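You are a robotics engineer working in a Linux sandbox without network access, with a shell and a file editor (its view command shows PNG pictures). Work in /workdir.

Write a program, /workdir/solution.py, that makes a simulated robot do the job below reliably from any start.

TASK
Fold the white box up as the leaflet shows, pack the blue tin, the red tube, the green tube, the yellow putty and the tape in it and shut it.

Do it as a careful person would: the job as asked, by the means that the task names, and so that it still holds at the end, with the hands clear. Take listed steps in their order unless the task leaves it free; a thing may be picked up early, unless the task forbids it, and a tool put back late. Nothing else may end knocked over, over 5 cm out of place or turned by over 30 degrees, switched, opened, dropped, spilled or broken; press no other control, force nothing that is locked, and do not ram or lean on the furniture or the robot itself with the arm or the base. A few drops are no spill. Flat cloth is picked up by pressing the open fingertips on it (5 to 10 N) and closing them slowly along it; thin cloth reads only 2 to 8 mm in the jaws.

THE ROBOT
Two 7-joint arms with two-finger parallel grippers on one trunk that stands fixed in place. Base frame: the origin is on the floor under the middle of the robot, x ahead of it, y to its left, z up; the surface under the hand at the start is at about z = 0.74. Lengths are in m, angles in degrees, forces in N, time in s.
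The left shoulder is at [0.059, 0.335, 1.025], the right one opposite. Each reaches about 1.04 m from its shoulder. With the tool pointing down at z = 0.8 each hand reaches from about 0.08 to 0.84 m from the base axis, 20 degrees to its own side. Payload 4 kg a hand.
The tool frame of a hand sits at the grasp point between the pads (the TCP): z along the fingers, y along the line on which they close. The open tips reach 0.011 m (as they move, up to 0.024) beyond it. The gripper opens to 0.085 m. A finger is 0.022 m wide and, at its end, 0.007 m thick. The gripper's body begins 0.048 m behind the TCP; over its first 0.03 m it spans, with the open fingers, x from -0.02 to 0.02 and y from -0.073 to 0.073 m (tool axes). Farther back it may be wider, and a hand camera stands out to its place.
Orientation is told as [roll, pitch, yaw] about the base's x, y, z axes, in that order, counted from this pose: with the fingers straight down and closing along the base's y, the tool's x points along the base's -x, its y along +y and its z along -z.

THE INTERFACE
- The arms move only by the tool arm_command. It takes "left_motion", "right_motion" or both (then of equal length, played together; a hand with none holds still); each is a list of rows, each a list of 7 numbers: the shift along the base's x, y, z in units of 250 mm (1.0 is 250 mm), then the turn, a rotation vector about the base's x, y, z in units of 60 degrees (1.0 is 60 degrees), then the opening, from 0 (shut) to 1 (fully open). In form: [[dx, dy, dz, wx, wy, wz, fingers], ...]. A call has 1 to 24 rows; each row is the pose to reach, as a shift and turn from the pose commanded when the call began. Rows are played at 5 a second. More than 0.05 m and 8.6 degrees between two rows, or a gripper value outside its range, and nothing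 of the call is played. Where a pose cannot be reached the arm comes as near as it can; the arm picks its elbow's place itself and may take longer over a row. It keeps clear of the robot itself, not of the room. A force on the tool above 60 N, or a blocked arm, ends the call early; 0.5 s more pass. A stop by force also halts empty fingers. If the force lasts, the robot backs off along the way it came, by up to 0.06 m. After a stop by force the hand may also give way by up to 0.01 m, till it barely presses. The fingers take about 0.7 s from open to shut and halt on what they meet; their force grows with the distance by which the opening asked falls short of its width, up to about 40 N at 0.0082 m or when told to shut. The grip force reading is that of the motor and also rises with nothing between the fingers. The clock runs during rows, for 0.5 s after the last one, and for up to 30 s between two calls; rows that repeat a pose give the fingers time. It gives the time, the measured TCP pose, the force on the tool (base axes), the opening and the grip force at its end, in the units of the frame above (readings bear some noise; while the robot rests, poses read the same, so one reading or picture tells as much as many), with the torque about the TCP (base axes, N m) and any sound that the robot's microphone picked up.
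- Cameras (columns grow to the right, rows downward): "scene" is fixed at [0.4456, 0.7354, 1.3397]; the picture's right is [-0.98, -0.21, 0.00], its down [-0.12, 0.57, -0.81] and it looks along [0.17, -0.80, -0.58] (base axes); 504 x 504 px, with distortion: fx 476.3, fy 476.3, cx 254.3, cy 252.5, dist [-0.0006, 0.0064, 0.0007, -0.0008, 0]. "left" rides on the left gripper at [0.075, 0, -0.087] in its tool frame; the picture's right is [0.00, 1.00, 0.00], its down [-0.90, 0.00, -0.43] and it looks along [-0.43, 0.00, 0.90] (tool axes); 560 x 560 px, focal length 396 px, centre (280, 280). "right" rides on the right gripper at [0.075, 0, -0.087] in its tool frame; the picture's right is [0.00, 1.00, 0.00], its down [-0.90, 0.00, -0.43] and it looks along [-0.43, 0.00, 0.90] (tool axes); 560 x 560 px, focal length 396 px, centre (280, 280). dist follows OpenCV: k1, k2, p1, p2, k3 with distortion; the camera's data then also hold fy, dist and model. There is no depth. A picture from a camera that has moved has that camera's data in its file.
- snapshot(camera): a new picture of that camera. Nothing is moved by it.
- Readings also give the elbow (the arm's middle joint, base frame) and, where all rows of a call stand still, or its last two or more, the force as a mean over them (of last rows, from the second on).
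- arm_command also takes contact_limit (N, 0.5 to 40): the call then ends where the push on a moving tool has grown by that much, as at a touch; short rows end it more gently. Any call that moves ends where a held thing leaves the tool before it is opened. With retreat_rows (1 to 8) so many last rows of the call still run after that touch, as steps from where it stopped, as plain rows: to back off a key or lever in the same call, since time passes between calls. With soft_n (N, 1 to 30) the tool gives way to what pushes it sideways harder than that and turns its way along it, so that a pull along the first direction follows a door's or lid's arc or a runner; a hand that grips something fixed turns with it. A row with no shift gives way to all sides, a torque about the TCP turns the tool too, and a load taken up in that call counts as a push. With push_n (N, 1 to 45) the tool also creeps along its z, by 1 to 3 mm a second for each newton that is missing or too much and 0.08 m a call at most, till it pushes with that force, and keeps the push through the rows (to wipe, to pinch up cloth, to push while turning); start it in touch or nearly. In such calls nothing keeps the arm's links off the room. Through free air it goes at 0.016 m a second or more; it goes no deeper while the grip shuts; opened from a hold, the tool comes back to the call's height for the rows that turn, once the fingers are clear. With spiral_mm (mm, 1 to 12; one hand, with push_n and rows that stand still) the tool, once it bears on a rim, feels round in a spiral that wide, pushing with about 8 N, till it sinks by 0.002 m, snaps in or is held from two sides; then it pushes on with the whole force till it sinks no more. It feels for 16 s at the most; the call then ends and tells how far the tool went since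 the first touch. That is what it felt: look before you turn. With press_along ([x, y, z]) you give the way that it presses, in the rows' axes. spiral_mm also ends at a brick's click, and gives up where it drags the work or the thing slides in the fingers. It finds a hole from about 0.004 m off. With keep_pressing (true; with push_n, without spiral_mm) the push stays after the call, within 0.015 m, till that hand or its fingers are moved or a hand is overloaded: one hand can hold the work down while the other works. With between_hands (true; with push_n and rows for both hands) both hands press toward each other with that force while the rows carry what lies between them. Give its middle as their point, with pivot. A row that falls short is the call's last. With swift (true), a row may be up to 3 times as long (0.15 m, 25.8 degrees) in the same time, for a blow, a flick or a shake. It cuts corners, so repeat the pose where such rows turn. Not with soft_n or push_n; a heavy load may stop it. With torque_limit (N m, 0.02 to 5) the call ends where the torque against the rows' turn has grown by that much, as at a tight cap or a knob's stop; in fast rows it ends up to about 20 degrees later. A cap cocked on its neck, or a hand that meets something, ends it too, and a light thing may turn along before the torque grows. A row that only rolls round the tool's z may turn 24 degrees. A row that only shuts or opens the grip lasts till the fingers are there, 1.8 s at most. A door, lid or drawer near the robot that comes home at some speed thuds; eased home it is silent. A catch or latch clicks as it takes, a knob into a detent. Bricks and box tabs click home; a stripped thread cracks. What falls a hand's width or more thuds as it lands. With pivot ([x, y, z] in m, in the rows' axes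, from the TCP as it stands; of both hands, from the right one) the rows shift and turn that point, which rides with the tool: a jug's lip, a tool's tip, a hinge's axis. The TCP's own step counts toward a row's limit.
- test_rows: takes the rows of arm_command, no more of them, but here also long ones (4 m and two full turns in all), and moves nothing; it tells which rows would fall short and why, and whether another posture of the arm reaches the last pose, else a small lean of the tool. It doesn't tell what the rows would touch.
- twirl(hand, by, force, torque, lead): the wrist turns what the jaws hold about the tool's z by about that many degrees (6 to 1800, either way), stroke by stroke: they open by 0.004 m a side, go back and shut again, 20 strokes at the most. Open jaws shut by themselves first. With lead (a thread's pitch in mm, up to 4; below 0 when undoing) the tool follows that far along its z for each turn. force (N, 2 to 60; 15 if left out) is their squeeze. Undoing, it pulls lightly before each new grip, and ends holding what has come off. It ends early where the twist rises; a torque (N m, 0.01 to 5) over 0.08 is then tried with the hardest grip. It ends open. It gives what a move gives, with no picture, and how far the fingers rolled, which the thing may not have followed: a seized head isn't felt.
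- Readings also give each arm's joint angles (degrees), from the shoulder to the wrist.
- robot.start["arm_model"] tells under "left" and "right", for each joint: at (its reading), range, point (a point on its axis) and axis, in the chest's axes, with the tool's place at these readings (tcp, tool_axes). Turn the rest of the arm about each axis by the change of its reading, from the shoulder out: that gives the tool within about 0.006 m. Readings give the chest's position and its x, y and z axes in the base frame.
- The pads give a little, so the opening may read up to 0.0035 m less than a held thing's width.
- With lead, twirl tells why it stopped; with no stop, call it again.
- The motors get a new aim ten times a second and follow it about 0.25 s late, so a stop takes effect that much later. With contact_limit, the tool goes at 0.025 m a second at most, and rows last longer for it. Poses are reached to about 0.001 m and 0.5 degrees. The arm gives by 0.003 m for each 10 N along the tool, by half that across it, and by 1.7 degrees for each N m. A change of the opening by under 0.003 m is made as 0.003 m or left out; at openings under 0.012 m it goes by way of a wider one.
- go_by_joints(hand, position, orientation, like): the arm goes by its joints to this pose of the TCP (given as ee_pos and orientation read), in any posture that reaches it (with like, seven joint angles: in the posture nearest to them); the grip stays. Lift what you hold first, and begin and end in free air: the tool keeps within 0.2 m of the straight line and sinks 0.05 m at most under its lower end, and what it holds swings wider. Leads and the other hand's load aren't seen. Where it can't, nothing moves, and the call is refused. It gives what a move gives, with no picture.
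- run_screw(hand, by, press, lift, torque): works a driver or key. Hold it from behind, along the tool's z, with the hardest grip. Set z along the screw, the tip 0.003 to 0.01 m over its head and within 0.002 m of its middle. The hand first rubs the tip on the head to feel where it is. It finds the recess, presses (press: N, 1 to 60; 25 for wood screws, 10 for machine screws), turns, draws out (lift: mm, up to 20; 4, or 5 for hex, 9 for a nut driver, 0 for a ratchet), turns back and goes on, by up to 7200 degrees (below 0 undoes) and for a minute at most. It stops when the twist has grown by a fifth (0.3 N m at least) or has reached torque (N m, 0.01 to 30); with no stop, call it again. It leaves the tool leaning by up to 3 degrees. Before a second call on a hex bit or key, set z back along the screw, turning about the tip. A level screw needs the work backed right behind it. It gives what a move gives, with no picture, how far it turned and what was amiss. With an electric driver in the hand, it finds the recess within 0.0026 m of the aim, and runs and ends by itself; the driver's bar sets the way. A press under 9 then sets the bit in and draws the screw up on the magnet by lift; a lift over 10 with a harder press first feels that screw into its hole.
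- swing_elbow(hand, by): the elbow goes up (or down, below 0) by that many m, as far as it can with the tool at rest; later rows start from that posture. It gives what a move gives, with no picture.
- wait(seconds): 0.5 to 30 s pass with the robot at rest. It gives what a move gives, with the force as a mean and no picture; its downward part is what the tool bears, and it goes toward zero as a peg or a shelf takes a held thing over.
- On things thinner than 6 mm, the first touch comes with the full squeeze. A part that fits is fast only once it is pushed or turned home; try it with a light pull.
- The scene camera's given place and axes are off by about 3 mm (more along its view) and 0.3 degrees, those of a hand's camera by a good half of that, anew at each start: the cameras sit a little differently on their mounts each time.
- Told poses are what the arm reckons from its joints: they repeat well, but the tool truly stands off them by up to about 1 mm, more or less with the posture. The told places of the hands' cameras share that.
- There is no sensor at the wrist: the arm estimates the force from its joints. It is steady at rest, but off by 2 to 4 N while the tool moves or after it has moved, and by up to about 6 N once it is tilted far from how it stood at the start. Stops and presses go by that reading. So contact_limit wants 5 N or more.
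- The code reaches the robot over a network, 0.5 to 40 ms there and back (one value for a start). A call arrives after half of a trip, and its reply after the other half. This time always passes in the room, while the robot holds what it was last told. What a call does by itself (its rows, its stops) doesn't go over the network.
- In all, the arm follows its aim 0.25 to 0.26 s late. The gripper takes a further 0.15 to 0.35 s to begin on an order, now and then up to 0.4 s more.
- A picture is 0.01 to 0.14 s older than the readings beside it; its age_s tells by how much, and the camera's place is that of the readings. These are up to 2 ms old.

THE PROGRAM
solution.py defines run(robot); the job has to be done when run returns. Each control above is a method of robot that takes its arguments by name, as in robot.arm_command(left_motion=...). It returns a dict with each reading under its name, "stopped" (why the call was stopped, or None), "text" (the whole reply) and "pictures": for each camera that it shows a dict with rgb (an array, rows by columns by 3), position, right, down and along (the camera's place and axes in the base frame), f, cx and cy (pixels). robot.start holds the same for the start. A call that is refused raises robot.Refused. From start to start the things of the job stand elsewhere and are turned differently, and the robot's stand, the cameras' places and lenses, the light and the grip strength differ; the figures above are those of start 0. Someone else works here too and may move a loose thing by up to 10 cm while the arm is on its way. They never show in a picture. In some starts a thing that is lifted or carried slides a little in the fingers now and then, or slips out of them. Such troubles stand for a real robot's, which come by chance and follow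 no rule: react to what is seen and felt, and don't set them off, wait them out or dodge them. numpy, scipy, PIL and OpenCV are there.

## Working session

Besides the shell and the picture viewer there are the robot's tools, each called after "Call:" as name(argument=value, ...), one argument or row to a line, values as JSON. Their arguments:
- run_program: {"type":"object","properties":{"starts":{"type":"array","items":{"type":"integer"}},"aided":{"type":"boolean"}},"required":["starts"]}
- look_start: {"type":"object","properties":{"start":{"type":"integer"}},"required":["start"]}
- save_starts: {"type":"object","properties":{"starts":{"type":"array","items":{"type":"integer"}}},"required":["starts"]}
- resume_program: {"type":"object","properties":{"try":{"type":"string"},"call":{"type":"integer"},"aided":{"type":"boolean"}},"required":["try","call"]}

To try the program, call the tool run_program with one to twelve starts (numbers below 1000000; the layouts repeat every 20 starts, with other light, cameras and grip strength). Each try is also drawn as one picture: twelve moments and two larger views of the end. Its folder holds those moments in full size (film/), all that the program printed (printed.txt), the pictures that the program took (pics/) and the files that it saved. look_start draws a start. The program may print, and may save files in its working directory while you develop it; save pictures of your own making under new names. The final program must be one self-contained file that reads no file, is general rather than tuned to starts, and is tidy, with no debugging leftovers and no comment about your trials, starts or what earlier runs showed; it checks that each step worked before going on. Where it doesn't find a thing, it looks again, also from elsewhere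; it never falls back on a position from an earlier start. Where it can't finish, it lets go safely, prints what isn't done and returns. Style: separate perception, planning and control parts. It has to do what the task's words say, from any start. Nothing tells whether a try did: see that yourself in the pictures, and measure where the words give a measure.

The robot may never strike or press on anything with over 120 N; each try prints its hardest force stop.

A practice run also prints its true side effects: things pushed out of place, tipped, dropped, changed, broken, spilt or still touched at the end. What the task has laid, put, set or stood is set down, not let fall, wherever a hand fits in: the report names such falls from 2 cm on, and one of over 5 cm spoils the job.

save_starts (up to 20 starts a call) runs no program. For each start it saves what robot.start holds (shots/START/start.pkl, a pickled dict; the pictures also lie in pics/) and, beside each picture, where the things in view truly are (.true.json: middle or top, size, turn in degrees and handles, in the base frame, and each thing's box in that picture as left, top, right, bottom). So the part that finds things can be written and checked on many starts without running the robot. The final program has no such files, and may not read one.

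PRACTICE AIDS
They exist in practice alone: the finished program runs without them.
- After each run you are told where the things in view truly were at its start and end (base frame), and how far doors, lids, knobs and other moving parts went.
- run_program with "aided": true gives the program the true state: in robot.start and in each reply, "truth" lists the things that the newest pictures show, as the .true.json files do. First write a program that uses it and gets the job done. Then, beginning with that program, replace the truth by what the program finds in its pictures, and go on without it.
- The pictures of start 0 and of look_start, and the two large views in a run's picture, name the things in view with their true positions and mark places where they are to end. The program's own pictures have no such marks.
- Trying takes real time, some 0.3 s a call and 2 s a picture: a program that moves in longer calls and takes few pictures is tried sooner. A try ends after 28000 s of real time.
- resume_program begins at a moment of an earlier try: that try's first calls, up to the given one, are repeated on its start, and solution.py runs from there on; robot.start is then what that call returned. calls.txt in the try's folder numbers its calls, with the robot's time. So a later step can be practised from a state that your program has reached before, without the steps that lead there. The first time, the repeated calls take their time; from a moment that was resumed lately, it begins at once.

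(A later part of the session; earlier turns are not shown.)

```bash
cd /workdir && cat src/30_planning.py
```

```text
# ======================================================================================
# Planning
# ======================================================================================

def fold_path(box, name, place, hand, depth, first, last, floor=1.5, end=None, scoop=False):
    """Poses in which the fingers push a panel round its crease, from one angle to another.

    place is a point (u, v) on the crease, and end the outermost panel that goes along.  The
    fingers' leading corner runs depth inside the free edge; while that edge is low they
    rise from the floor with it.  With scoop, the pad of the outer finger does the pushing.
    """
    panel = PANELS[name]
    rotation, _ = box.frame(panel.parent)
    hinge, outward, onward = box.point(*place, panel.parent), rotation @ [*panel.outward, 0.0], rotation @ UP
    plane = np.array([outward, onward])
    edge = max((box.outline(end or name) - hinge) @ plane.T, key=np.linalg.norm)
    length = np.linalg.norm(edge)
    points = finger_points(hand)
    if scoop:
        points = points[points @ hand.axes[:, 1] * (hand.axes[:, 1] @ outward) > 0]
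    tips = points[points @ hand.axes[:, 2] > -tip_setback(hand.opening) - 0.1]
    lying = onward[2] > 0.5
    corner = (tips[np.argmin(tips @ outward)] if lying else tips.mean(axis=0)) @ plane.T @ plane
    poses = []
    for angle in steps(first, last, 350 / length):
        cos, sin = heading(angle)
        along, ahead = outward * cos + onward * sin, onward * cos - outward * sin
        on_panel = (points - corner) @ along <= depth - 2
        lead = ((points - corner) @ ahead)[on_panel].max() + CARD / 2
        tip = hinge + along * (length - depth) - ahead * lead - corner
        risen = 0.7 * max(length * sin - edge[1], 0.0) if lying and floor > 0 and angle < 60 else 0.0
        low = floor + risen - tip[2] - points[:, 2].min()
        poses.append(hand.at(tip + hand.axes[:, 2] * max(low, 0.0) / hand.axes[2, 2]))
    return poses


def outside(box, name, pose):
    """The pose moved away from the panel, so that the fingers can sink past its edge."""
    panel = PANELS[name]
    rotation, _ = box.frame(panel.parent)
    away, margin = (-rotation @ UP, 16.0) if name.endswith('ear') else (rotation @ [*panel.outward, 0.0], 8.0)
    away = unit(away * [1, 1, 0])
    overlap = (box.outline(name) @ away).max() - ((finger_points(pose) + pose.tip) @ away).min()
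    return pose.shifted(away * max(overlap + margin, 0.0))


def tip_path(box, name, grip, hand, angles):
    """Poses in which a leaning finger lifts the near side's edge (at v = grip) round a flap's crease."""
    panel = PANELS[name]
    hinge = box.point(*panel.hinge)
    axis = np.cross(UP, box.way(*panel.outward))
    edge = box.point(130.0, grip)
    poses = []
    for angle in angles:
        tilt = turn(axis, angle)
        touch = hinge + tilt @ (edge - hinge)
        inward = hand.axes[:, 0] * -np.sign(hand.axes[:, 0] @ box.way(1, 0))
        poses.append(hand.at(touch - inward * 11.0 + hand.axes[:, 2] * 6.8 / inward[2]))
    return poses


def pad_at(pose, side, point):
    """The pose moved so that the pad's tip of the finger on that side is at the point."""
    across = pose.axes[:, 1] * np.sign(pose.axes[:, 1] @ side)
    return pose.at(point - across * pose.opening / 2 + pose.axes[:, 2] * tip_setback(pose.opening))


def inner_wall_point(box, front, bend, depth, u=0.0):
    """A point on the inner wall's outer face, with the front wall up and the rest bent over."""
    top = np.interp(bend, (20, 45, 95, 155, 180), (2, 10, 18, 20, 50))
    box = box.folded({'front wall': front, 'wall top': top, 'inner wall': bend - top})
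    return box.point(u, -178 + depth, 'inner wall') - box.frame('inner wall')[0] @ UP * CARD / 2


def roll_path(box, stations, depth):
    """The outer finger rolls the front wall's top over.  Stations: front, bend, lean, opening."""
    return [pad_at(box.pose(0, 0, 0, 180, (0, lean), opening), box.way(0, -1),
                   inner_wall_point(box, front, bend, depth))
            for front, bend, lean, opening in between(stations)]


def behind_front(box, front):
    """The open hand astride the front wall's bent top, with its outer fingertip against the wall."""
    box = box.folded({'front wall': front})
    spot = box.point(-42, -112, 'front wall') - box.frame('front wall')[0] @ UP * CARD / 2
    return pad_at(box.pose(0, 0, 0, 180, (-8, -38), 80), box.way(0, -1), spot)


def tuck_path(box, stations, depth):
    """The outer finger backs the upright front wall while the other one presses the inner wall down.

    Stations: the inner wall's bend, and the hand's lean along u and v.
    """
    wall = box.folded({'front wall': 90}).point(-42, -112, 'front wall') - box.way(0, CARD / 2)
    poses = []
    for bend, *lean in between(stations):
        pose = box.pose(0, 0, 0, 180, lean)
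        point = inner_wall_point(box, 90, bend, depth, -42)
        inward = pose.axes[:, 1] * np.sign(pose.axes[:, 1] @ box.way(0, 1))
        poses.append(pad_at(pose.opened((point - wall) @ box.way(0, 1) / (inward @ box.way(0, 1))), inward, point))
    return poses


def against(box, name, u, v, hand):
    """The hand's pose with its fingers against the panel's outer face, their tips over (u, v)."""
    rotation, _ = box.frame(name)
    along, inward = rotation @ [*PANELS[name].outward, 0.0], rotation @ UP
    spot = box.point(u, v, name)
    points = finger_points(hand)
    on_panel = points @ along <= ((box.outline(name) - spot) @ along).max()
    return hand.at(spot - inward * ((points[on_panel] @ inward).max() + CARD / 2))


def behind_lid(box, back, lid, reach, lean):
    """The shut fingers against the lid's outer face, so far from its hinge."""
    hand = box.pose(0, 0, 0, -180, (0, lean))
    return against(box.folded({'back wall': back, 'lid': lid}), 'lid', 0, 124.3 + reach, hand)


def astride_hinge(box, lid, opening=62.0):
    """The open hand with one pad behind the back wall and the other fingertip on the lid."""
    slope = heading(90 - lid)
    drop = 13.0
    reach = np.sqrt(opening ** 2 - (drop * slope[0]) ** 2) - drop * slope[1]
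    lean = np.degrees(np.arctan2(drop + reach * slope[1], reach * slope[0]))
    behind = box.folded({'back wall': 90}).point(0, 124.3 - drop + CARD / 2, 'back wall') + box.way(0, CARD / 2)
    return pad_at(box.pose(0, 0, 0, -180, (0, lean), opening), box.way(0, 1), behind)


def on_flap(box, lid, flap, reach):
    """The shut fingers with their leading edge on the flap's outer face."""
    box = box.folded({'back wall': 90, 'lid': lid, 'flap': flap})
    hand = box.pose(0, 0, 0, 270, (0, -22))
    leading = hand.axes[:, 0] * np.sign(hand.axes[:, 0] @ box.way(0, 1)) * 11.0
    return hand.at(box.point(0, 266.6 + reach, 'flap') - box.frame('flap')[0] @ UP * CARD / 2 - leading)


def between(stations, size=8.0):
    """The rows of a table with rows put in between, so that no value jumps by more than size."""
    rows = [np.array(stations[0], float)]
    for station in stations[1:]:
        count = int(np.ceil(np.abs(station - rows[-1]).max() / size))
        rows += list(np.linspace(rows[-1], station, count + 1)[1:])
    return rows


def steps(first, last, size=8.0):
    return np.linspace(first, last, int(np.ceil(abs(last - first) / size)) + 1)


# ---- reach

def stretch(hand, pose):
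    """The distance from the shoulder to the wrist."""
    return np.linalg.norm(pose.tip - pose.axes[:, 2] * WRIST_BACK - [59, 335 * SIDE[hand], 285])


def wrist_turn(hand, pose):
    """The last joint's angle, roughly, while the elbow is up."""
    return 177 - pose.yaw * SIDE[hand] + np.degrees(np.arctan2(pose.y * SIDE[hand] - 335, pose.x - 59))


def lean_under(box):
    """The lean of a hand that reaches under the overhanging edge, with its wrist clear of the trunk."""
    return min(np.degrees(np.arcsin((box.point(148, 0)[0] - 105) / WRIST_BACK)), 20.0), 0.0


def in_reach(hand, pose):
    return 270 < stretch(hand, pose) < 712 and -125 < wrist_turn(hand, pose) < 170 and pose.yaw * SIDE[hand] < 275


def reaching(hand, pose, reach=700):
    """The pose, leaning toward the shoulder as far as it must to be in reach."""
    toward = unit([59 - pose.x, 335 * SIDE[hand] - pose.y]) * 2
    for _ in range(25):
        if stretch(hand, pose) > reach:
            pose = pose._replace(lean_x=pose.lean_x + toward[0], lean_y=pose.lean_y + toward[1])
    return pose


# ---- looking

class Station(NamedTuple):
    """A place from which the left hand's camera sees much of the table; the right hand's is opposite."""
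    x: float
    y: float
    z: float
    yaw: float
    lean: float

    def pose(self, hand):
        return Pose(self.x, self.y * SIDE[hand], self.z, self.yaw * SIDE[hand], self.lean, 0, FULL_OPENING)


STATIONS = [Station(470, 260, 330, 0, -12), Station(440, 260, 300, 180, 0), Station(470, 430, 330, 22, -12),
            Station(440, 430, 300, 180, 0), Station(540, 160, 300, 0, -20), Station(440, 160, 300, 180, 0)]


def viewpoints(box, turned):
    """For each hand, a pose over its half of the box; turned round, the cameras' errors show."""
    v = box.local(np.vstack([box.outline(name) for name in PANELS]))[:, 1]
    middle = Box(*box.point(0, (v.min() + v.max()) / 2)[:2], 180 + np.clip(wrapped(box.yaw - 180), -50, 50))
    yaw, way = (0, -1) if turned else (180, 1)
    poses = {'left': middle.pose(0, -95, 0, yaw, (4 * way, 0), FULL_OPENING),
             'right': middle.pose(-25 * way, 95, 0, -yaw, (0, 0), FULL_OPENING)}
    return {hand: pose._replace(yaw=pose.yaw + SIDE[hand] * max(wrist_turn(hand, pose) - 168, 0))
            for hand, pose in poses.items()}


def viewpoints_round(hand, x, y):
    """Three poses over a place, from which the camera sees it from all sides."""
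    first = wrist_turn(hand, Pose(x, y, 0)) - 160
    return [Pose(x, y, 0, min(first + spin, 270) * SIDE[hand], opening=FULL_OPENING) for spin in (240, 120, 0)]


# ---- sliding the blank

CORNERS = {'left': (-89, -146), 'right': (-80.5, 278)}
DRAG_SPOTS = {'left': (-10, -100), 'right': (-10, 225)}


def on_the_way(box, goal, share):
    return Box(box.x + share * (goal.x - box.x), box.y + share * (goal.y - box.y),
               box.yaw + share * wrapped(goal.yaw - box.yaw), box.folds)


def plan_slide(box, goal):
    """The next stage on the blank's way, and for each hand the height of what it bears on and its path.

    A hand pushes in a corner of the far edge if its end of the blank is to come nearer.  Else it
    drags that end by friction, and then the blank lags behind the finger.
    """
    shifts = {hand: goal.point(*spot) - box.point(*spot) for hand, spot in DRAG_SPOTS.items()}
    inward, along = on_the_way(box, goal, 0.5).frame()[0].T[:2]
    dragging = [hand for hand, shift in shifts.items() if shift @ inward < 0.4 * abs(shift @ along) - 3]
    stage = on_the_way(box, goal, min([1.0] + [100 / np.linalg.norm(shifts[hand]) for hand in dragging]))
    plan = {}
    for hand in HANDS:
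        u, v = DRAG_SPOTS[hand] if hand in dragging else CORNERS[hand]
        shift = stage.point(u, v) - box.point(u, v)
        slip = 0.4 * shift + 6 * unit(shift) if hand in dragging else box.way(5, 0)
        first = -slip / 2 if hand in dragging else -slip
        path = [on_the_way(box, stage, share).pose(u, v, 0, AWAY[hand]).shifted(first + share * slip)
                for share in np.linspace(0, 1, 7)]
        lean = max((reaching(hand, pose)[4:6] for pose in path), key=np.linalg.norm)
        plan[hand] = CARD if hand in dragging else 0.0, [Pose(*pose[:4], *lean) for pose in path]
    return stage, plan


# ---- picking and placing

UNKNOWN_HEIGHT = 26.0
GAPS = (12, 8, 5, 3)
SLOTS = {'blue tin': (18, -33.5), 'red tube': (22, 18.5), 'green tube': (22, 56.5), 'yellow putty': (-49, 40), 'tape': (-47, -20)}


def wrist_yaw(hand, yaw):
    """The yaw, less the whole turns that the wrist cannot make."""
    return 130 * SIDE[hand] + wrapped(yaw - 130 * SIDE[hand])


def widened(pose, gap):
    return pose.opened(min(pose.opening + 2 * gap, FULL_OPENING))


class Grip(NamedTuple):
    """How a hand holds a thing that lies flat: its turn against the thing, and its lean in the thing's frame."""
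    hand: str
    turn: float
    lean: tuple = (0, 0)

    def pose(self, thing):
        width = thing.spans[self.turn % 180 == 0]
        lean = turn(UP, thing.yaw)[:2, :2] @ self.lean
        pose = Pose(*thing.handle[:2], 0, wrist_yaw(self.hand, thing.yaw + self.turn), *lean, width)
        return pose.raised(thing.z + 4 - finger_points(pose.opened(width - 3))[:, 2].min())


class Carry(NamedTuple):
    """A way to take a thing to its goal: the hand's poses at both, and the room between each open jaw and the thing."""
    thing: Thing
    goal: Thing
    hand: str
    start: Pose
    end: Pose
    gap: float

    def load(self, pose):
        """The thing's points while the hand is at the pose."""
        return (self.thing.body() - self.start.tip) @ self.start.axes @ pose.axes.T + pose.tip


class Relief:
    """A map of how high all that is on the table stands."""

    def __init__(self, ground, box, things):
        rims = [RIMS[name][:, 0] @ box.frame(name)[0].T + box.frame(name)[1] for name in PANELS]
        points = np.vstack(rims + [thing.body(-2) for thing in things])
        columns, rows = np.clip(points[:, :2] - MAP_ORIGIN + 0.5, 0, MAP_SIZE - 1).astype(int).T
        heights = ground * np.float32(UNKNOWN_HEIGHT)
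        np.maximum.at(heights, (rows, columns), points[:, 2])
        self.heights = {margin: cv2.dilate(heights, np.ones((2 * margin + 1,) * 2)) for margin in (3, 10, 20)}

    def headroom(self, points, margin):
        """How far the points are above all that lies within the margin round them."""
        return np.min(points[:, 2] - sample(self.heights[margin], points[:, :2] - MAP_ORIGIN))

    def admits(self, pose):
        """Whether a hand can come down to the pose."""
        return self.headroom(jaw_points(pose), 3) > 0 and self.headroom(hand_points(pose), 10) > 8

    def gap(self, pose):
        """The widest gap on either side of a thing with which the jaws can come down round it, or 0."""
        return next((gap for gap in GAPS if self.admits(widened(pose, gap))), 0)

    def room(self, z):
        """A map of the distance from all that stands higher than z."""
        return distances(self.heights[3] > z) + 3


def grips(thing, turns, leaning, relief):
    """For each hand and turn, the most upright grip that reaches the thing, if the jaws have room, and their gap."""
    leans = list(product((0, 9, -9, 18, -18, 28, -28), (0, 7, -7))) if leaning else [(0, 0)]
    ways_round = [thing._replace(yaw=yaw) for yaw in (0, 30, -30, 60, -60, 90)] if thing.name == 'tape' else [thing]
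    for start, hand, spin in product(ways_round, HANDS, turns):
        options = (Grip(hand, spin, tuple(turn(UP, spin)[:2, :2] @ lean)) for lean in leans)
        grip = next((grip for grip in options if in_reach(hand, grip.pose(start).shifted(UP * 30))), None)
        gap = grip and relief.gap(grip.pose(start))
        if gap:
            yield start, grip, gap


def plan_carry(thing, goals, turns, leaning, relief, suits=lambda hand, pose: True):
    """A way to the first of the goals that can be reached with the hand in a pose that suits, or None."""
    def effort(option):
        start, grip, gap = option
        side = SIDE[grip.hand]
        return np.hypot(*grip.lean) // 4, gap < 8, -side * thing.y, abs(grip.pose(start).yaw - 160 * side)

    for (start, grip, gap), goal in product(sorted(grips(thing, turns, leaning, relief), key=effort), goals):
        end = grip.pose(goal)
        if in_reach(grip.hand, end.shifted(UP * 60)) and suits(grip.hand, end):
            return Carry(start, goal, grip.hand, grip.pose(start), end, gap)
    return None


def plan_righting(thing, goals, relief):
    """A way to take a tilted thing by its level axis, and to set it down so leaning that it tips flat, or None."""
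    normal = thing.axes[:, 2]
    index = np.argmin(np.abs(thing.axes[2, :2]))
    level = np.cross(UP, normal) if thing.name == 'tape' else thing.axes[:, index]
    yaw, width = np.degrees(np.arctan2(level[0], -level[1])), thing.spans[index]
    depths = (7, 3) if thing.name == 'tape' or 'tube' in thing.name else (7, 3, -4)
    options = []
    for offset, depth, hand, spin in product((0, 4, -4, 8, -8), depths, nearer_first(thing), (0, 180)):
        z = max(thing.handle[2] - depth, 5) - tip_setback(width)
        start = Pose(*thing.handle[:2] + heading(yaw) * offset, z, wrist_yaw(hand, yaw + spin), opening=width)
        if in_reach(hand, start.shifted(UP * 30)) and relief.gap(start):
            options.append((hand, start, relief.gap(start)))
    for (hand, start, gap), lean, goal in product(sorted(options, key=lambda option: option[2] < 5), (0, 21, 42), goals):
        end = Pose(goal.x, goal.y, 0, AWAY[hand], -lean, 0, width)
        if abs(normal @ start.axes @ end.axes[2]) > 0.6 and in_reach(hand, end.shifted(UP * 60)):
            carry = Carry(thing, goal, hand, start, end, gap)
            end = end.raised(-np.vstack([carry.load(end), jaw_points(end)])[:, 2].min())
            if relief.admits(end.shifted(UP * 2)):
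                return carry._replace(end=end)
    return None


def nearer_first(thing):
    return HANDS if thing.y > 0 else HANDS[::-1]


def refined(carry, thing):
    """The plan fitted to where the thing is seen now, or None if that is elsewhere."""
    spin = wrapped(thing.yaw - carry.thing.yaw, thing.kind.period)
    if thing.distance(carry.thing) > 4 or abs(spin) > 6 or abs(thing.z - carry.thing.z) > 4 or not thing.flat:
        return None
    thing = thing._replace(yaw=carry.thing.yaw + spin)
    start = carry.start.shifted(thing.handle - carry.thing.handle)._replace(yaw=carry.start.yaw + spin)
    return carry._replace(thing=thing, start=start)


def plan_packing(thing, relief, box):
    """A way to the thing's place in the box, or None.  The tubes' caps point away from the robot."""
    x, y, _ = box.point(*SLOTS[thing.name])
    goals = [Thing(thing.name, x, y, box.yaw - spin, CARD) for spin in ((180,) if 'tube' in thing.name else (180, 0))]
    turns = (90, 270) if thing.name == 'blue tin' else (0, 180)
    return plan_carry(thing, goals, turns, False, relief, lambda hand, pose: 75 < pose.yaw * SIDE[hand] < 195)


def carry_path(carry, relief, box):
    """Poses that take the thing low over the table, round behind the raised lid, over the box's walls and down near its goal."""
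    start, end = carry.start, carry.end
    corners = [start.tip, end.tip]
    first, last = box.local(start.tip)[1], box.local(end.tip)[1]
    if box.folds['back wall'] > 10 and min(first, last) < 130 < max(first, last):
        corners[1:1] = [box.point(-163 if 'tube' in carry.thing.name else -150, max(v, 60)) for v in (first, last)]
    places = np.array(between([corner[:2] for corner in corners], 20))

    def points(pose):
        return np.vstack([carry.load(pose), jaw_points(pose), hand_points(pose)])

    poses = [reaching(carry.hand, Pose(*place, end.z + 30, *rest, start.opening), 712).raised(end.z)
             for place, rest in zip(places, np.linspace(start[3:6], end[3:6], len(places)))]
    rises = [max(9 - relief.headroom(points(pose), 20), 30) for pose in poses]
    rises[0] = max(rises[0], start.z - end.z + 10)
    return ([pose.shifted(UP * max(rises[max(k - 1, 0):k + 2])) for k, pose in enumerate(poses)]
            + [end.shifted(UP * max(6 - relief.headroom(points(end), 3), 28))])


def plan_rake(thing, relief):
    """A hand, and its poses at both ends of a stroke that draws the thing to where the jaws have room, or None.

    The poses are at the height of the thing's top.
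    """
    body = thing.body(-3)
    room = relief.room(body[:, 2].min() + 10)
    top = body[np.linalg.norm(body[:, :2] - thing.handle[:2], axis=1) < 13, 2].max()

    def promise(stroke):
        x, y = heading(stroke[0]) * stroke[1]
        spaces = sample(room, np.vstack([body[:, :2] + np.multiply([x, y], share) for share in (0.5, 1)]) - MAP_ORIGIN)
        moved = Thing(thing.name, thing.x + x, thing.y + y, thing.yaw, body[:, 2].min())
        gaps = [gap for *_, gap in grips(moved, (0, 180), False, relief)] if spaces.min() > 3 else []
        return 5 * min(max(gaps, default=0), 8) + np.minimum(spaces, 25).mean() - stroke[1] / 10

    for angle, length in sorted(product(range(0, 360, 15), (20, 35, 50)), key=promise, reverse=True):
        for offset, hand, spin in product((0, 4, -4, 8), nearer_first(thing), (0, 180)):
            start = reaching(hand, Pose(*thing.handle[:2] + heading(angle) * offset, top, wrist_yaw(hand, angle + spin)))
            path = [start.shifted([*heading(angle) * way, 0]) for way in steps(0, length, 10)]
            if all(in_reach(hand, pose) and relief.admits(pose.shifted(UP * 6)) for pose in path):
                return hand, start, path[-1]
    return None


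def work_zone(box, flat, tray):
    """A map of the table that the box and the fingers will pass over."""
    way = [cv2.convexHull(np.vstack(on_the_way(box, flat, share).footprint()).astype(np.float32))[:, 0]
           for share in np.linspace(0, 1, 12)]
    scoops = [np.array([stand.point(u, v)[:2] for u, v in _strip(0, end, 25)]) for stand, end in ((flat, -235), (tray, 365))]
    folding = flat.footprint() + tray.footprint(['base', 'lid', 'far wing', 'flap']) + scoops
    return (grown(mapped(way), 8) | grown(mapped(folding), 32)).astype(np.uint8)


def parking_places(thing, relief, zone, edge):
    """Free places for the thing within easy reach, the nearest first."""
    radius = np.hypot(thing.kind.length, thing.kind.width) / 2
    spots = np.array([(x, y) for x in np.arange(edge + 70, 780, 12) for y in np.arange(-560, 561, 12)])
    free = (sample(relief.room(10), spots - MAP_ORIGIN) > radius + 16) & (np.hypot(spots[:, 0] - 59, abs(spots[:, 1]) - 335) < 670)
    spots = sorted(spots[free], key=lambda spot: np.hypot(spot[0] - thing.x, spot[1] - thing.y))
    yaw = 0.0 if thing.name == 'tape' else thing.yaw - np.clip(wrapped(thing.yaw, thing.kind.period), -120, 120)
    places = (Thing(thing.name, x, y, yaw) for x, y in spots)
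    return list(islice((place for place in places if not lies_in(place, zone, 10)), 150))


def lies_in(thing, zone, margin=0.0):
    return sample(zone, thing.body(margin)[:, :2] - MAP_ORIGIN).any()


def lies_in_box(thing, box):
    u, v, z = box.local(thing.body(-8)).T
    return np.abs(u).max() < 81 and np.abs(v).max() < 76 and z.max() < 52


def clear_of_lid(thing, box):
    """Whether the thing lies in the box, out of the way of the lid, its wings and its flap."""
    u, v, z = box.local(thing.body()).T
    return np.abs(u).max() < 76 and -63.5 < v.min() and v.max() < 78 and z.max() < 45
```

```bash
cd /workdir && cat src/20_perception.py
```

```text
# ======================================================================================
# Perception
# ======================================================================================

MAP_ORIGIN = np.array([100.0, -760.0])
MAP_SIZE = np.array([880.0, 1520.0])
CARD_YELLOW = -0.18
EVIDENCE = 150.0
FOOT_RADIUS = 300.0
MOUNT_SPREAD = np.array([2.0, 2.0, 2.0, 0.2, 0.2, 0.2])


def colour_channels(rgb):
    """Yellowness, redness and lightness, as logarithms so that shade cancels out of the first two."""
    red, green, blue = np.moveaxis(np.log(rgb + 6), -1, 0)
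    return np.dstack([(red + green) / 2 - blue, red - green, (red + green + blue) / 3])


def table_colour(picture):
    """The table's colour to this camera: that of the yellower of the large bright areas."""
    colours = colour_channels(cv2.blur(picture['rgb'].astype(np.float32), (5, 5))).reshape(-1, 3)
    colours = colours[colours[:, 2] > np.percentile(colours[:, 2], 90) - 0.7]
    return np.median(colours[np.abs(colours[:, 0] - np.percentile(colours[:, 0], 80)) < 0.06], axis=0)


def card_likeness(yellow, light, darkest):
    """From 1 for white card to -1 for the table or the floor."""
    return np.where(light > darkest, np.clip(2 * yellow / CARD_YELLOW - 1, -1, 1), -1)


class View:
    """A picture from a hand with open jaws, and its camera's place in the working frame."""

    def __init__(self, picture, flip, table, camera, edge):
        self.camera = camera
        self.position = np.array(picture['position']) * flip * 1000 - UP * TABLE_Z
        self.axes = np.array([picture[name] for name in ('right', 'down', 'along')]) * flip
        self.lens = np.array([[picture['f'], 0, picture['cx'] - 0.5], [0, picture['f'], picture['cy'] - 0.5], [0, 0, 1]])
        rgb = cv2.GaussianBlur(picture['rgb'].astype(np.float32), (0, 0), 0.9)
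        self.colour = (colour_channels(rgb) - table).astype(np.float32)
        warm = rgb[..., :2].mean(axis=2) + 6
        self.white = ((rgb[..., 2] + 6 - warm * np.exp(-table[0])) / np.exp(table[2])).astype(np.float32)
        row, column = np.indices(rgb.shape[:2])
        x, y = (column - picture['cx']) / picture['f'], (row - picture['cy']) / picture['f']
        fingers = (y > 0.11) & (np.abs(x) > 0.31 + 0.5 * np.maximum(y - 0.32, 0)) | (y > 0.6)
        self.clear = (~fingers).astype(np.float32)
        rays = np.dstack([x, y, np.ones_like(x)]) @ self.axes
        top, floor = (self.position - rays / rays[..., 2:] * (self.position[2] + depth) for depth in (0, TABLE_Z))
        grey_foot = (top[..., 0] < edge) & (np.hypot(floor[..., 0], floor[..., 1]) < FOOT_RADIUS)
        card = card_likeness(self.colour[..., 0], self.colour[..., 2], -1.1) * self.clear
        self.card = np.where(grey_foot, np.minimum(card, 0), card)

    def remounted(self, error):
        """The view with the camera shifted (mm) and turned (degrees) in its own axes."""
        view = copy.copy(self)
        view.position = self.position + error[:3] @ self.axes
        view.axes = cv2.Rodrigues(np.radians(error[3:]))[0] @ self.axes
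        return view

    def mirrored(self):
        view = copy.copy(self)
        view.position, view.axes = self.position * [1, -1, 1], self.axes * [1, -1, 1]
        return view

    def pixels(self, points):
        rays = (points - self.position) @ (self.lens @ self.axes).T
        return rays[..., :2] / rays[..., 2:]

    def shadow(self, points):
        """The places on the table that the points hide."""
        return self.position[:2] + (points - self.position)[:, :2] * (
            self.position[2] / (self.position[2] - points[:, 2:]))

    def from_above(self, cell):
        """Maps of the table's plane (columns along x, rows along y): colour, and what was in sight."""
        plane = np.array([[cell, 0, 0], [0, cell, 0], [*MAP_ORIGIN, 0] - self.position]).T
        size = tuple(int(n) for n in MAP_SIZE / cell)
        colour, clear = (cv2.warpPerspective(image, self.lens @ self.axes @ plane, size,
                                             flags=cv2.WARP_INVERSE_MAP | cv2.INTER_LINEAR)
                         for image in (self.colour, self.clear))
        return *np.moveaxis(colour, -1, 0), clear > 0.99


def sample(image, pixels):
    pixels = pixels.astype(np.float32)
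    flat = pixels.reshape(len(pixels), -1, 2)
    return cv2.remap(image, flat[..., 0], flat[..., 1], cv2.INTER_LINEAR).reshape(pixels.shape[:-1])


def drawn(polygons, shape):
    """A mask of the polygons."""
    mask = np.zeros(shape, np.uint8)
    for polygon in polygons:
        cv2.fillPoly(mask, [np.round(np.asarray(polygon) * 16).astype(np.int32)], 1, shift=4)
    return mask


def distances(mask):
    return cv2.distanceTransform((mask == 0).astype(np.uint8), cv2.DIST_L2, 5)


def grown(mask, radius):
    return distances(mask) <= radius


def mapped(polygons):
    """A map of polygons on the table."""
    return drawn([polygon - MAP_ORIGIN for polygon in polygons], MAP_SIZE[::-1].astype(int))


# ---- the table

def bare_table(view, cell):
    yellow, red, light, seen = view.from_above(cell)
    return seen & (np.abs(yellow) < 0.09) & (np.abs(red) < 0.06) & (light > -0.65)


def table_edge(views):
    """The x at which the dark floor gives way to the table, or None."""
    votes = 0
    for view in views:
        _, _, light, seen = view.from_above(1)
        floor, table = seen & (light < -0.65), bare_table(view, 1)
        votes = votes + (floor[:, :-8] & table[:, 8:]).sum(axis=0)
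    if votes.max() < 80:
        return None
    peak = np.argmax(votes)
    around = np.arange(max(peak - 10, 0), peak + 11)
    return MAP_ORIGIN[0] + 4 + np.average(around, weights=votes[around])


def taken_ground(views, box, things):
    """A map of all that is not known to be table, leaving out the box and the things."""
    free = np.any([bare_table(view, 1) for view in views], axis=0)
    free |= grown(mapped(box.footprint()), 8) | grown(mapped([thing.footprint() for thing in things]), 16)
    return cv2.morphologyEx((~free).astype(np.uint8), cv2.MORPH_OPEN, np.ones((7, 7)))


# ---- the box

def rough_box(views, box, yaws):
    """The place and yaw at which the box's outline best covers what is white."""
    cell, half = 4, 85
    whites = []
    for view in views:
        yellow, _, light, seen = view.from_above(cell)
        whites.append(card_likeness(yellow, light, -0.65) * seen.astype(np.float32))
    best = (-np.inf, box)
    for yaw in yaws:
        turned, score = Box(box.x, box.y, yaw, box.folds), 0
        for view, white in zip(views, whites):
            inside = drawn([(view.shadow(turned.outline(name)) - [box.x, box.y]) / cell + half for name in PANELS],
                           (2 * half + 1, 2 * half + 1))
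            pattern = 2 * inside.astype(np.float32) - grown(inside, 6)
            score = score + cv2.filter2D(white, -1, pattern, borderType=cv2.BORDER_CONSTANT)
        _, top, _, where = cv2.minMaxLoc(score)
        if top > best[0]:
            best = (top, Box(*MAP_ORIGIN + cell * np.array(where), yaw, box.folds))
    return best[1]


def _rim_points():
    """For each panel, points along its outline (u, v, 0), the outline's direction and the way out."""
    rims = {}
    for name, panel in PANELS.items():
        corners = np.array([(*corner, 0.0) for corner in panel.outline])
        rows = []
        for a, b in zip(corners, np.roll(corners, -1, axis=0)):
            along = unit(b - a)
            out = np.cross(along, UP) * np.sign(np.cross(along, UP) @ (a - corners.mean(axis=0)))
            count = int(np.linalg.norm(b - a) / 6)
            rows += [(a + (b - a) * k / count, along, out) for k in range(1, count)]
        rims[name] = np.array(rows)
    return rims


RIMS = _rim_points()


def rim(box, view):
    """The rim points of the panels, on the face that is turned to the camera, with their directions."""
    parts = []
    for name in PANELS:
        rotation, shift = box.frame(name)
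        part = RIMS[name] @ rotation.T
        part[:, 0] += shift + rotation[:, 2] * np.sign((view.position - shift) @ rotation[:, 2]) * CARD / 2
        parts.append(part)
    return np.moveaxis(np.concatenate(parts), 1, 0)


def rim_pixels(box, view):
    """The rim points in the picture, with the directions along the rim and out of the panel."""
    points, along, out = rim(box, view)
    pixels = view.pixels(points)
    along = view.pixels(points + along) - pixels
    along /= np.linalg.norm(along, axis=1, keepdims=True)
    across = along[:, ::-1] * [1, -1]
    return pixels, along, across * np.sign(np.sum(across * (view.pixels(points + out) - pixels), axis=1))[:, None]


def silhouette(box, view):
    return drawn([view.pixels(box.outline(name)) for name in PANELS], view.white.shape)


def outline_matches(box, view, reach):
    """Rim points on the box's silhouette, and where within reach the white really ends."""
    pixels, along, out = rim_pixels(box, view)
    covered = silhouette(box, view).astype(np.float32)
    probe = pixels[:, None] + out[:, None] * np.array([-4.0, 3.5, 7.0, -reach - 3.0, reach + 3.0])[:, None]
    cover = sample(covered, probe)
    chosen = np.flatnonzero((cover[:, 0] > 0.5) & (cover[:, 1:3].max(axis=1) < 0.5)
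                            & (sample(view.clear, probe).min(axis=1) > 0.99))
    if not len(chosen):
        return chosen, np.zeros((0, 2)), np.zeros((0, 2)), np.zeros(0, bool)
    offsets = np.arange(-reach - 2, reach + 2.25, 0.25)
    lines = pixels[chosen, None] + out[chosen, None] * offsets[:, None]
    profile = np.mean([sample(view.white, lines + along[chosen, None] * side) for side in range(-3, 4)], axis=0)
    fall = profile[:, :-16] - profile[:, 16:]
    peak = fall.max(axis=1, keepdims=True)
    near = (np.abs(offsets[8:-8] - offsets[8:-8][fall.argmax(axis=1), None]) < 3) * np.maximum(fall - 0.6 * peak, 1e-9)
    offset = (near * offsets[8:-8]).sum(axis=1) / near.sum(axis=1)
    return chosen, pixels[chosen] + out[chosen] * offset[:, None], out[chosen], peak[:, 0] > 0.04


def fit_box(views, box, cameras=()):
    """Fits the box's place, and the mounts of the named cameras, to the silhouettes.

    Gives the box, the mounts' errors and the share of the silhouette that was found in its place.
    """
    start = np.array([box.x, box.y, box.yaw, *np.zeros(6 * len(cameras))])
    spread = np.array([1e3] * 3 + list(MOUNT_SPREAD) * len(cameras))

    def unpacked(values):
        errors = dict(zip(cameras, values[3:].reshape(-1, 6)))
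        return (Box(*values[:3], box.folds), errors,
                [view.remounted(errors[view.camera]) if errors else view for view in views])

    def misses(values, matches):
        trial, _, seen = unpacked(values)
        return np.concatenate([np.sum((view.pixels(rim(trial, view)[0][chosen]) - ends) * out, axis=1)[found]
                               for view, (chosen, ends, out, found) in zip(seen, matches)])

    values = start
    for reach in (10, 5, 3):
        trial, _, seen = unpacked(values)
        matches = [outline_matches(trial, view, reach) for view in seen]
        values = least_squares(lambda v: np.r_[misses(v, matches), (v - start) / spread], values, loss='cauchy',
                               f_scale=reach / 3, x_scale='jac', max_nfev=8).x
    share = np.sum(np.abs(misses(values, matches)) < 2) / max(sum(len(match[0]) for match in matches), 100)
    return *unpacked(values)[:2], share


def card_covered(box, views):
    """How many more pixels of card than of anything else lie in the box's silhouettes."""
    return sum(np.vdot(view.card, silhouette(box, view)) for view in views)


def refolded(views, box, ranges):
    """The box with the one fold changed that the silhouettes speak most against, or None if all agree."""
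    best = (EVIDENCE, None)
    for name, angles in ranges.items():
        trials = [box.folded({name: angle}) for angle in angles]
        covered = np.array([card_covered(trial, views) for trial in trials])
        gain = covered.max() - covered[np.abs(angles - box.folds[name]) <= 4].max()
        if gain > best[0]:
            best = (gain, trials[covered.argmax()])
    return best[1]


def find_box(views, box, folds):
    """The box, folded as far on its way to the given folds as the views show, or None."""
    ranges = {name: np.linspace(angle, box.folds[name], 25) for name, angle in folds.items() if angle > box.folds[name] + 6}
    trials = []
    for k in (0, 12, 24) if ranges else (0,):
        trial = box.folded(folds | {name: angles[k] for name, angles in ranges.items()})
        trial, _, share = fit_box(views, rough_box(views, trial, box.yaw + np.arange(-24, 25, 4)))
        trials.append((card_covered(trial, views) - EVIDENCE * (k > 0), share, trial))
    _, share, box = max(trials, key=lambda trial: trial[0])
    for _ in range(2 * len(ranges)):
        other = refolded(views, box, ranges)
        if not other:
            break
        box, _, share = fit_box(views, other)
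    return box if share > 0.4 else None


# ---- the things

TILT_DOUBT = 0.2
DIRECTIONS = np.array([heading(angle) for angle in range(0, 360, 10)]).T


class Patch:
    """A coloured patch in a view, by its outermost points in all directions, as they lie on the table's plane."""

    def __init__(self, view, points):
        self.view = view
        self.corners = points[np.argmax(points @ DIRECTIONS, axis=0)]
        self.reach = np.sum(self.corners * DIRECTIONS.T, axis=1) + 0.5

    def middle(self, z):
        """The point at height z that hides the patch's middle."""
        middle, camera = np.array([*DIRECTIONS @ self.reach * 2 / len(self.reach), 0.0]), self.view.position
        return camera + (middle - camera) * (1 - z / camera[2])

    def overreach(self, points):
        """In all directions, how far the points reach beyond the patch."""
        return (self.view.shadow(points) @ DIRECTIONS).max(axis=0) - self.reach

    def cut_off(self, box):
        """In all directions, whether the patch ends at the edge of a wall."""
        edges = rim(box, self.view)[0]
        return cdist(self.corners, self.view.shadow(edges[edges[:, 2] > 25])).min(axis=1, initial=np.inf) < 6


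def patches(view, kind):
    """The patches of the thing's colour that are wholly in the picture and not too small."""
    yellow, red, light, seen = view.from_above(1)
    match = seen & (light > -2.0) & (yellow > kind.yellow[0]) & (yellow < kind.yellow[1])
    match &= (red > kind.red[0]) & (red < kind.red[1])
    match = cv2.morphologyEx(match.astype(np.uint8), cv2.MORPH_OPEN, np.ones((3, 3)))
    count, labels = cv2.connectedComponents(grown(match, 11).astype(np.uint8))
    hidden = grown(~seen, 3)
    rows, columns = np.nonzero(match)
    for label in range(1, count):
        own = labels[rows, columns] == label
        if own.sum() > 200 and not hidden[rows[own], columns[own]].any():
            yield Patch(view, np.c_[columns[own], rows[own]] + MAP_ORIGIN)


def find_thing(views, name, z=0.0):
    """The thing, lying flat at height z, that best explains a patch of its colour, or None."""
    best = (None, 1.4)
    for patch in (patch for view in views for patch in patches(view, THINGS[name])):
        def misses(values):
            excess = patch.overreach(Thing(name, *values, z).placed(THINGS[name].shape))
            return excess - np.clip(excess.mean(), -0.5, 1.5)

        middle = patch.middle(z + 10)[:2]
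        yaws = sorted(range(0, 360, 20), key=lambda yaw: np.std(np.add(*misses([*middle, yaw]).reshape(2, -1))))
        for yaw in yaws[:4]:
            fit = least_squares(misses, [*middle, yaw], max_nfev=12)
            misfit = np.sqrt(np.mean(fit.fun ** 2))
            if misfit < best[1]:
                best = (Thing(name, *fit.x, z), misfit)
    return best[0]


def fit_fallen(group, cut_off, start, tilting):
    """Fits a thing's place, its height and perhaps its tilt to the patches.  Gives the misfit and the thing."""
    def misses(values):
        points = Thing(start.name, *values).placed(start.kind.shape)
        excess = np.concatenate([patch.overreach(points) for patch in group]) - 0.5
        return np.where(cut_off & (excess > 0), 0.1 * excess, excess)

    count = 4 if not tilting else 5 if 'tube' in start.name else 6
    fit = least_squares(misses, start[1:1 + count], loss='soft_l1', x_scale=[1, 1, 3, 2, 4, 4][:count], max_nfev=25)
    return np.sqrt(2 * fit.cost / len(fit.fun)), Thing(start.name, *fit.x)


def find_fallen(views, name, box):
    """The thing, however it lies, that best explains the patches that several views show at one place, or None."""
    found = [patch for view in views for patch in patches(view, THINGS[name])]
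    middles = np.reshape([patch.middle(20) for patch in found], (-1, 3))
    tilts = [None, (0, 0)] + [(0, 90), (89, 0), (0, 35), (35, 0)] * ('tube' not in name)
    best = (None, 1.3)
    for near in np.unique(cdist(middles, middles) < 35, axis=0):
        group = list(compress(found, near))
        cut_off = np.concatenate([patch.cut_off(box) for patch in group])
        for tilt, yaw in product(tilts, range(5, 360, 45)) if len(group) > 1 else ():
            start = Thing(name, 0, 0, yaw, 0, *tilt or ())
            x, y, z = middles[near].mean(axis=0) - start.placed(start.kind.shape).mean(axis=0)
            misfit, thing = fit_fallen(group, cut_off, start._replace(x=x, y=y, z=z), bool(tilt))
            misfit += TILT_DOUBT * bool(tilt)
            if misfit < best[1] and (thing.flat or abs(thing.axes[2, 2]) < 0.97):
                best = (thing._replace(z=0.0) if thing.flat and thing.z < 7 else thing, misfit)
    return best[0]
```

```bash
cd /workdir && cat src/40_control.py; cat dev/build.sh dev/e0.py dev/drop.py dev/mk.py dev/ed.py; ls dev
```

```text
# ======================================================================================
# Control
# ======================================================================================

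FAST, STEADY, SLOW = 40.0, 12.0, 5.0
ARM_STIFFNESS = 2.7


class Trouble(Exception):
    """A step did not work."""


class Arms:
    """Moves the hands.  With mirror set, left and right are swapped for all callers."""

    def __init__(self, robot):
        self.robot = robot
        self.reply = robot.start
        self.flip = np.ones(3)
        self.heard = ''
        self.carrying = None
        self.aim = {hand: self.measured(hand) for hand in HANDS}

    def mirror(self):
        self.flip = self.flip * [1, -1, 1]
        self.aim = {hand: Pose(p.x, -p.y, p.z, -p.yaw, p.lean_x, -p.lean_y, p.opening)
                    for hand, p in zip(HANDS, (self.aim['right'], self.aim['left']))}

    def real(self, hand):
        return hand if self.flip[1] > 0 else HANDS[1 - HANDS.index(hand)]

    def _call(self, control, **arguments):
        try:
            self.reply = getattr(self.robot, control)(**arguments)
        except self.robot.Refused as refusal:
            raise Trouble(f'the robot refused a move ({refusal})') from refusal
        self.heard += self.reply['text']

    def _reading(self, hand, name):
        return np.array(self.reply[f'{self.real(hand)}_{name}'])

    def force(self, hand):
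        return self._reading(hand, 'contact_force') * self.flip

    def width(self, hand):
        return float(self._reading(hand, 'width')) * 1000

    def measured(self, hand):
        spin = Rotation.from_euler('xyz', self._reading(hand, 'orientation'), degrees=True).as_matrix()
        spin = spin * np.outer(self.flip, self.flip)
        back = spin[:, 2]
        lean = back[:2] / max(np.hypot(*back[:2]), 1e-9) * np.degrees(np.arccos(min(back[2], 1.0)))
        level = Rotation.from_rotvec([lean[1], -lean[0], 0.0], degrees=True).as_matrix() @ spin
        middle = 125 if hand == 'left' else -125
        yaw = middle + wrapped(np.degrees(np.arctan2(level[1, 0], level[0, 0])) - middle)
        tip = self._reading(hand, 'ee_pos') * self.flip * 1000 - UP * TABLE_Z - back * TIP_REACH
        return Pose(*tip, yaw, *lean, min(self.width(hand), FULL_OPENING))

    def _row(self, hand, pose):
        start = self.aim[hand]
        shift = pose.tip - start.tip - (pose.axes - start.axes)[:, 2] * TIP_REACH
        spin = Rotation.from_matrix(pose.axes @ start.axes.T).as_rotvec(degrees=True)
        return [float(value) for value in (*shift * self.flip / 250, *spin * self.flip * self.flip[1] / 60,
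                                           np.clip(pose.opening / FULL_OPENING, 0, 1))]

    def _rows(self, paths, speed):
        """Cuts the hands' paths into rows that are played together."""
        rows, now = [], dict(self.aim)
        for k in range(max(map(len, paths.values()))):
            goal = {hand: path[min(k, len(path) - 1)] for hand, path in paths.items()}
            steps = {hand: np.subtract(goal[hand], now[hand]) for hand in goal}
            count = max(max(np.linalg.norm(s[:3]) / speed, np.linalg.norm(s[3:6]) / min(8.0, speed / 2), 1)
                        for s in steps.values())
            count = int(np.ceil(count - 1e-6))
            rows += [{hand: Pose(*(now[hand] + steps[hand] * i / count)) for hand in goal}
                     for i in range(1, count + 1)]
            now.update(goal)
        return rows

    def move(self, speed=FAST, **paths):
        """Takes the named hands through their poses, at so many mm a row."""
        paths = {hand: [path] if isinstance(path, Pose) else path for hand, path in paths.items()}
        rows = self._rows(paths, speed)
        while rows:
            count = int(np.ceil(len(rows) / np.ceil(len(rows) / 24)))
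            resting = dict(self.aim)
            halted = self._play(rows[:count])
            if halted is None:
                rows = rows[count:]
            else:
                rest = [resting | row for row in rows[halted:]]
                rows = self._rows({hand: [row[hand] for row in rest] for hand in HANDS}, speed)

    def feel(self, hand, pose, limit):
        """Moves a hand gently to the pose, or as far as it can before it pushes with that force."""
        self._play(self._rows({hand: [pose]}, SLOW), contact_limit=limit)
        return np.linalg.norm(self.aim[hand].tip - pose.tip)

    def _play(self, rows, **options):
        """One call.  Gives the row to go on from if card merely slid off the fingers."""
        motions = {self.real(hand) + '_motion': [self._row(hand, row[hand]) for row in rows]
                   for hand in rows[0]}
        self._call('arm_command', **motions, **options)
        self.aim.update(rows[-1])
        why = self.reply['stopped']
        if why or 'out of reach' in self.reply['text']:
            for hand in HANDS if why else rows[0]:
                self.aim[hand] = self.measured(hand).opened(self.aim[hand].opening)
            row = re.search(r'row (\d+).*held thing left', why or '')
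            if row and not self.carrying:
                return min(int(row.group(1)), len(rows)) - 1
            if row or not (why and options):
                raise Trouble(why or 'a pose is out of reach')
        return None

    def jaws(self, hand, opening):
        self.move(**{hand: [self.aim[hand].opened(opening)] * 3})

    def raise_elbow(self, hand):
        self._call('swing_elbow', hand=self.real(hand), by=0.15)

    def untwist(self, hand, pose):
        """Takes a hand through free air to the pose, with its arm in the posture that all the work needs."""
        spin = pose.axes @ np.diag([-1.0, 1.0, -1.0]) * np.outer(self.flip, self.flip)
        position = (pose.tip - pose.axes[:, 2] * TIP_REACH + UP * TABLE_Z) * self.flip / 1000
        self._call('go_by_joints', hand=self.real(hand), position=position.tolist(),
                   orientation=Rotation.from_matrix(spin).as_euler('xyz', degrees=True).tolist(),
                   like=[0, 10, -12, 92, 3, 74, float(wrist_turn(hand, pose))])
        self.aim[hand] = pose.opened(self.aim[hand].opening)

    def wait(self, seconds):
        self._call('wait', seconds=seconds)

    def press(self, hand, pose, force, surface=CARD):
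        """Sets the fingertips on the surface under the pose and pushes with about that force."""
        touch = pose.raised(surface - finger_points(pose)[:, 2].min())
        self.move(STEADY, **{hand: touch.shifted(UP * 4)})
        free = self.force(hand)[2]
        self.move(3.0, **{hand: touch.shifted(-UP * force / ARM_STIFFNESS)})
        missing = force - (self.force(hand)[2] - free)
        if abs(missing) > 0.25 * force:
            self.move(3.0, **{hand: self.aim[hand].shifted(-UP * np.clip(missing / ARM_STIFFNESS, -5, 5))})


class Eyes:
    """Takes pictures with the hand cameras, whose colours and mounts it gets to know."""

    def __init__(self, arms):
        self.arms = arms
        self.table = {}
        self.edge = 0.0
        self.mounts = {camera: np.zeros(6) for camera in HANDS}

    def view(self, hand):
        camera = self.arms.real(hand)
        picture = self.arms.robot.snapshot(camera=camera)['pictures'][camera]
        if camera not in self.table:
            self.table[camera] = table_colour(picture)
        return View(picture, self.arms.flip, self.table[camera], camera, self.edge).remounted(self.mounts[camera])

    def views(self):
        self.arms.wait(0.5)
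        return [self.view(hand) for hand in HANDS]


#!/bin/bash
cd /workdir; cat src/[0-5]*.py dev/harness.py $1 > solution.py; python3 -c "import ast;ast.parse(open('solution.py').read())"


import random as _random
DROPPED = set(); _set0 = Carrying.set_down
def _set_down(self, carry):
    name = carry.thing.name
    if STEP[0] != 'pack' or name in DROPPED or carry.goal.z == 0: return _set0(self, carry)
    DROPPED.add(name); arms, hand = self.arms, carry.hand; width = arms.width(hand)
    path = [pose.opened(arms.aim[hand].opening) for pose in carry_path(carry, self.relief_round(name), self.box)][:-1]
    path = [Pose(*p) for p in between(path, 12)]
    near = [k for k, p in enumerate(path) if np.abs(self.box.local(p.tip)[:2]).max() < OPT.get('near', 112)]
    k = _random.choice(near); arms.move(STEADY, **{hand: path[0]}); arms.carrying = None
    arms.move(25.0, **{hand: path[:k + 1]})
    arms.move(12.0, **{hand: [p.opened(width + 10) for p in [path[k]] + path[k:k + 3]]}); arms.wait(1); snap(arms, 'scene')
    print('  DROP', self.box.local(path[k].tip).round(), '->', where(self, name), 'call', CALLS[0]); raise Trouble('drop')
Carrying.set_down = _set_down
_attempt0 = Job.attempt
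def _attempt(self, stage):
    try: _attempt0(self, stage)
    except Trouble as e:
        if not stage.title.startswith('pack'): raise
        print('  GAVE UP', where(self, stage.title[9:]), 'call', CALLS[0])
Job.attempt = _attempt
"""python3 dev/mk.py RUN CALL experiment.py : builds solution.py that resumes with the saved state"""
import sys, glob, pickle, zlib, base64
run = glob.glob('/workdir/runs/%s*' % sys.argv[1])[0]
st = pickle.load(open(glob.glob(run + '/**/states.pkl', recursive=True)[0], 'rb'))[int(sys.argv[2])]
src = ''.join(open(f).read() for f in sorted(glob.glob('/workdir/src/[0-5]*.py'))) + open('/workdir/dev/harness.py').read()
src += '\nimport zlib, base64\nSTATE = _pickle.loads(zlib.decompress(base64.b64decode(%r)))\n' % base64.b64encode(zlib.compress(pickle.dumps(st)))
open('/workdir/solution.py', 'w').write(src + open(sys.argv[3]).read())
print(run.split('/')[-1])
def sub(f,a,b,n=1):
    s=open(f).read(); assert s.count(a)>=1,(f,a); assert n==0 or s.count(a)==n,(f,a,s.count(a)); open(f,'w').write(s.replace(a,b))
J,P,C,V,G,H,HEAD='src/50_job.py','src/30_planning.py','src/40_control.py','src/20_perception.py','src/10_geometry.py','dev/harness.py','src/00_head.py'
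build.sh
drop.py
dry.py
drystub.py
e0.py
e1.py
e2.py
e3.py
e4.py
ed.py
harness.py
jl.py
jr.py
kin.py
lib.py
log.sh
logs.sh
m2.py
mk.py
mont.py
off.py
pt.py
stages.py
sum.py
sum2.py
vf.py
```

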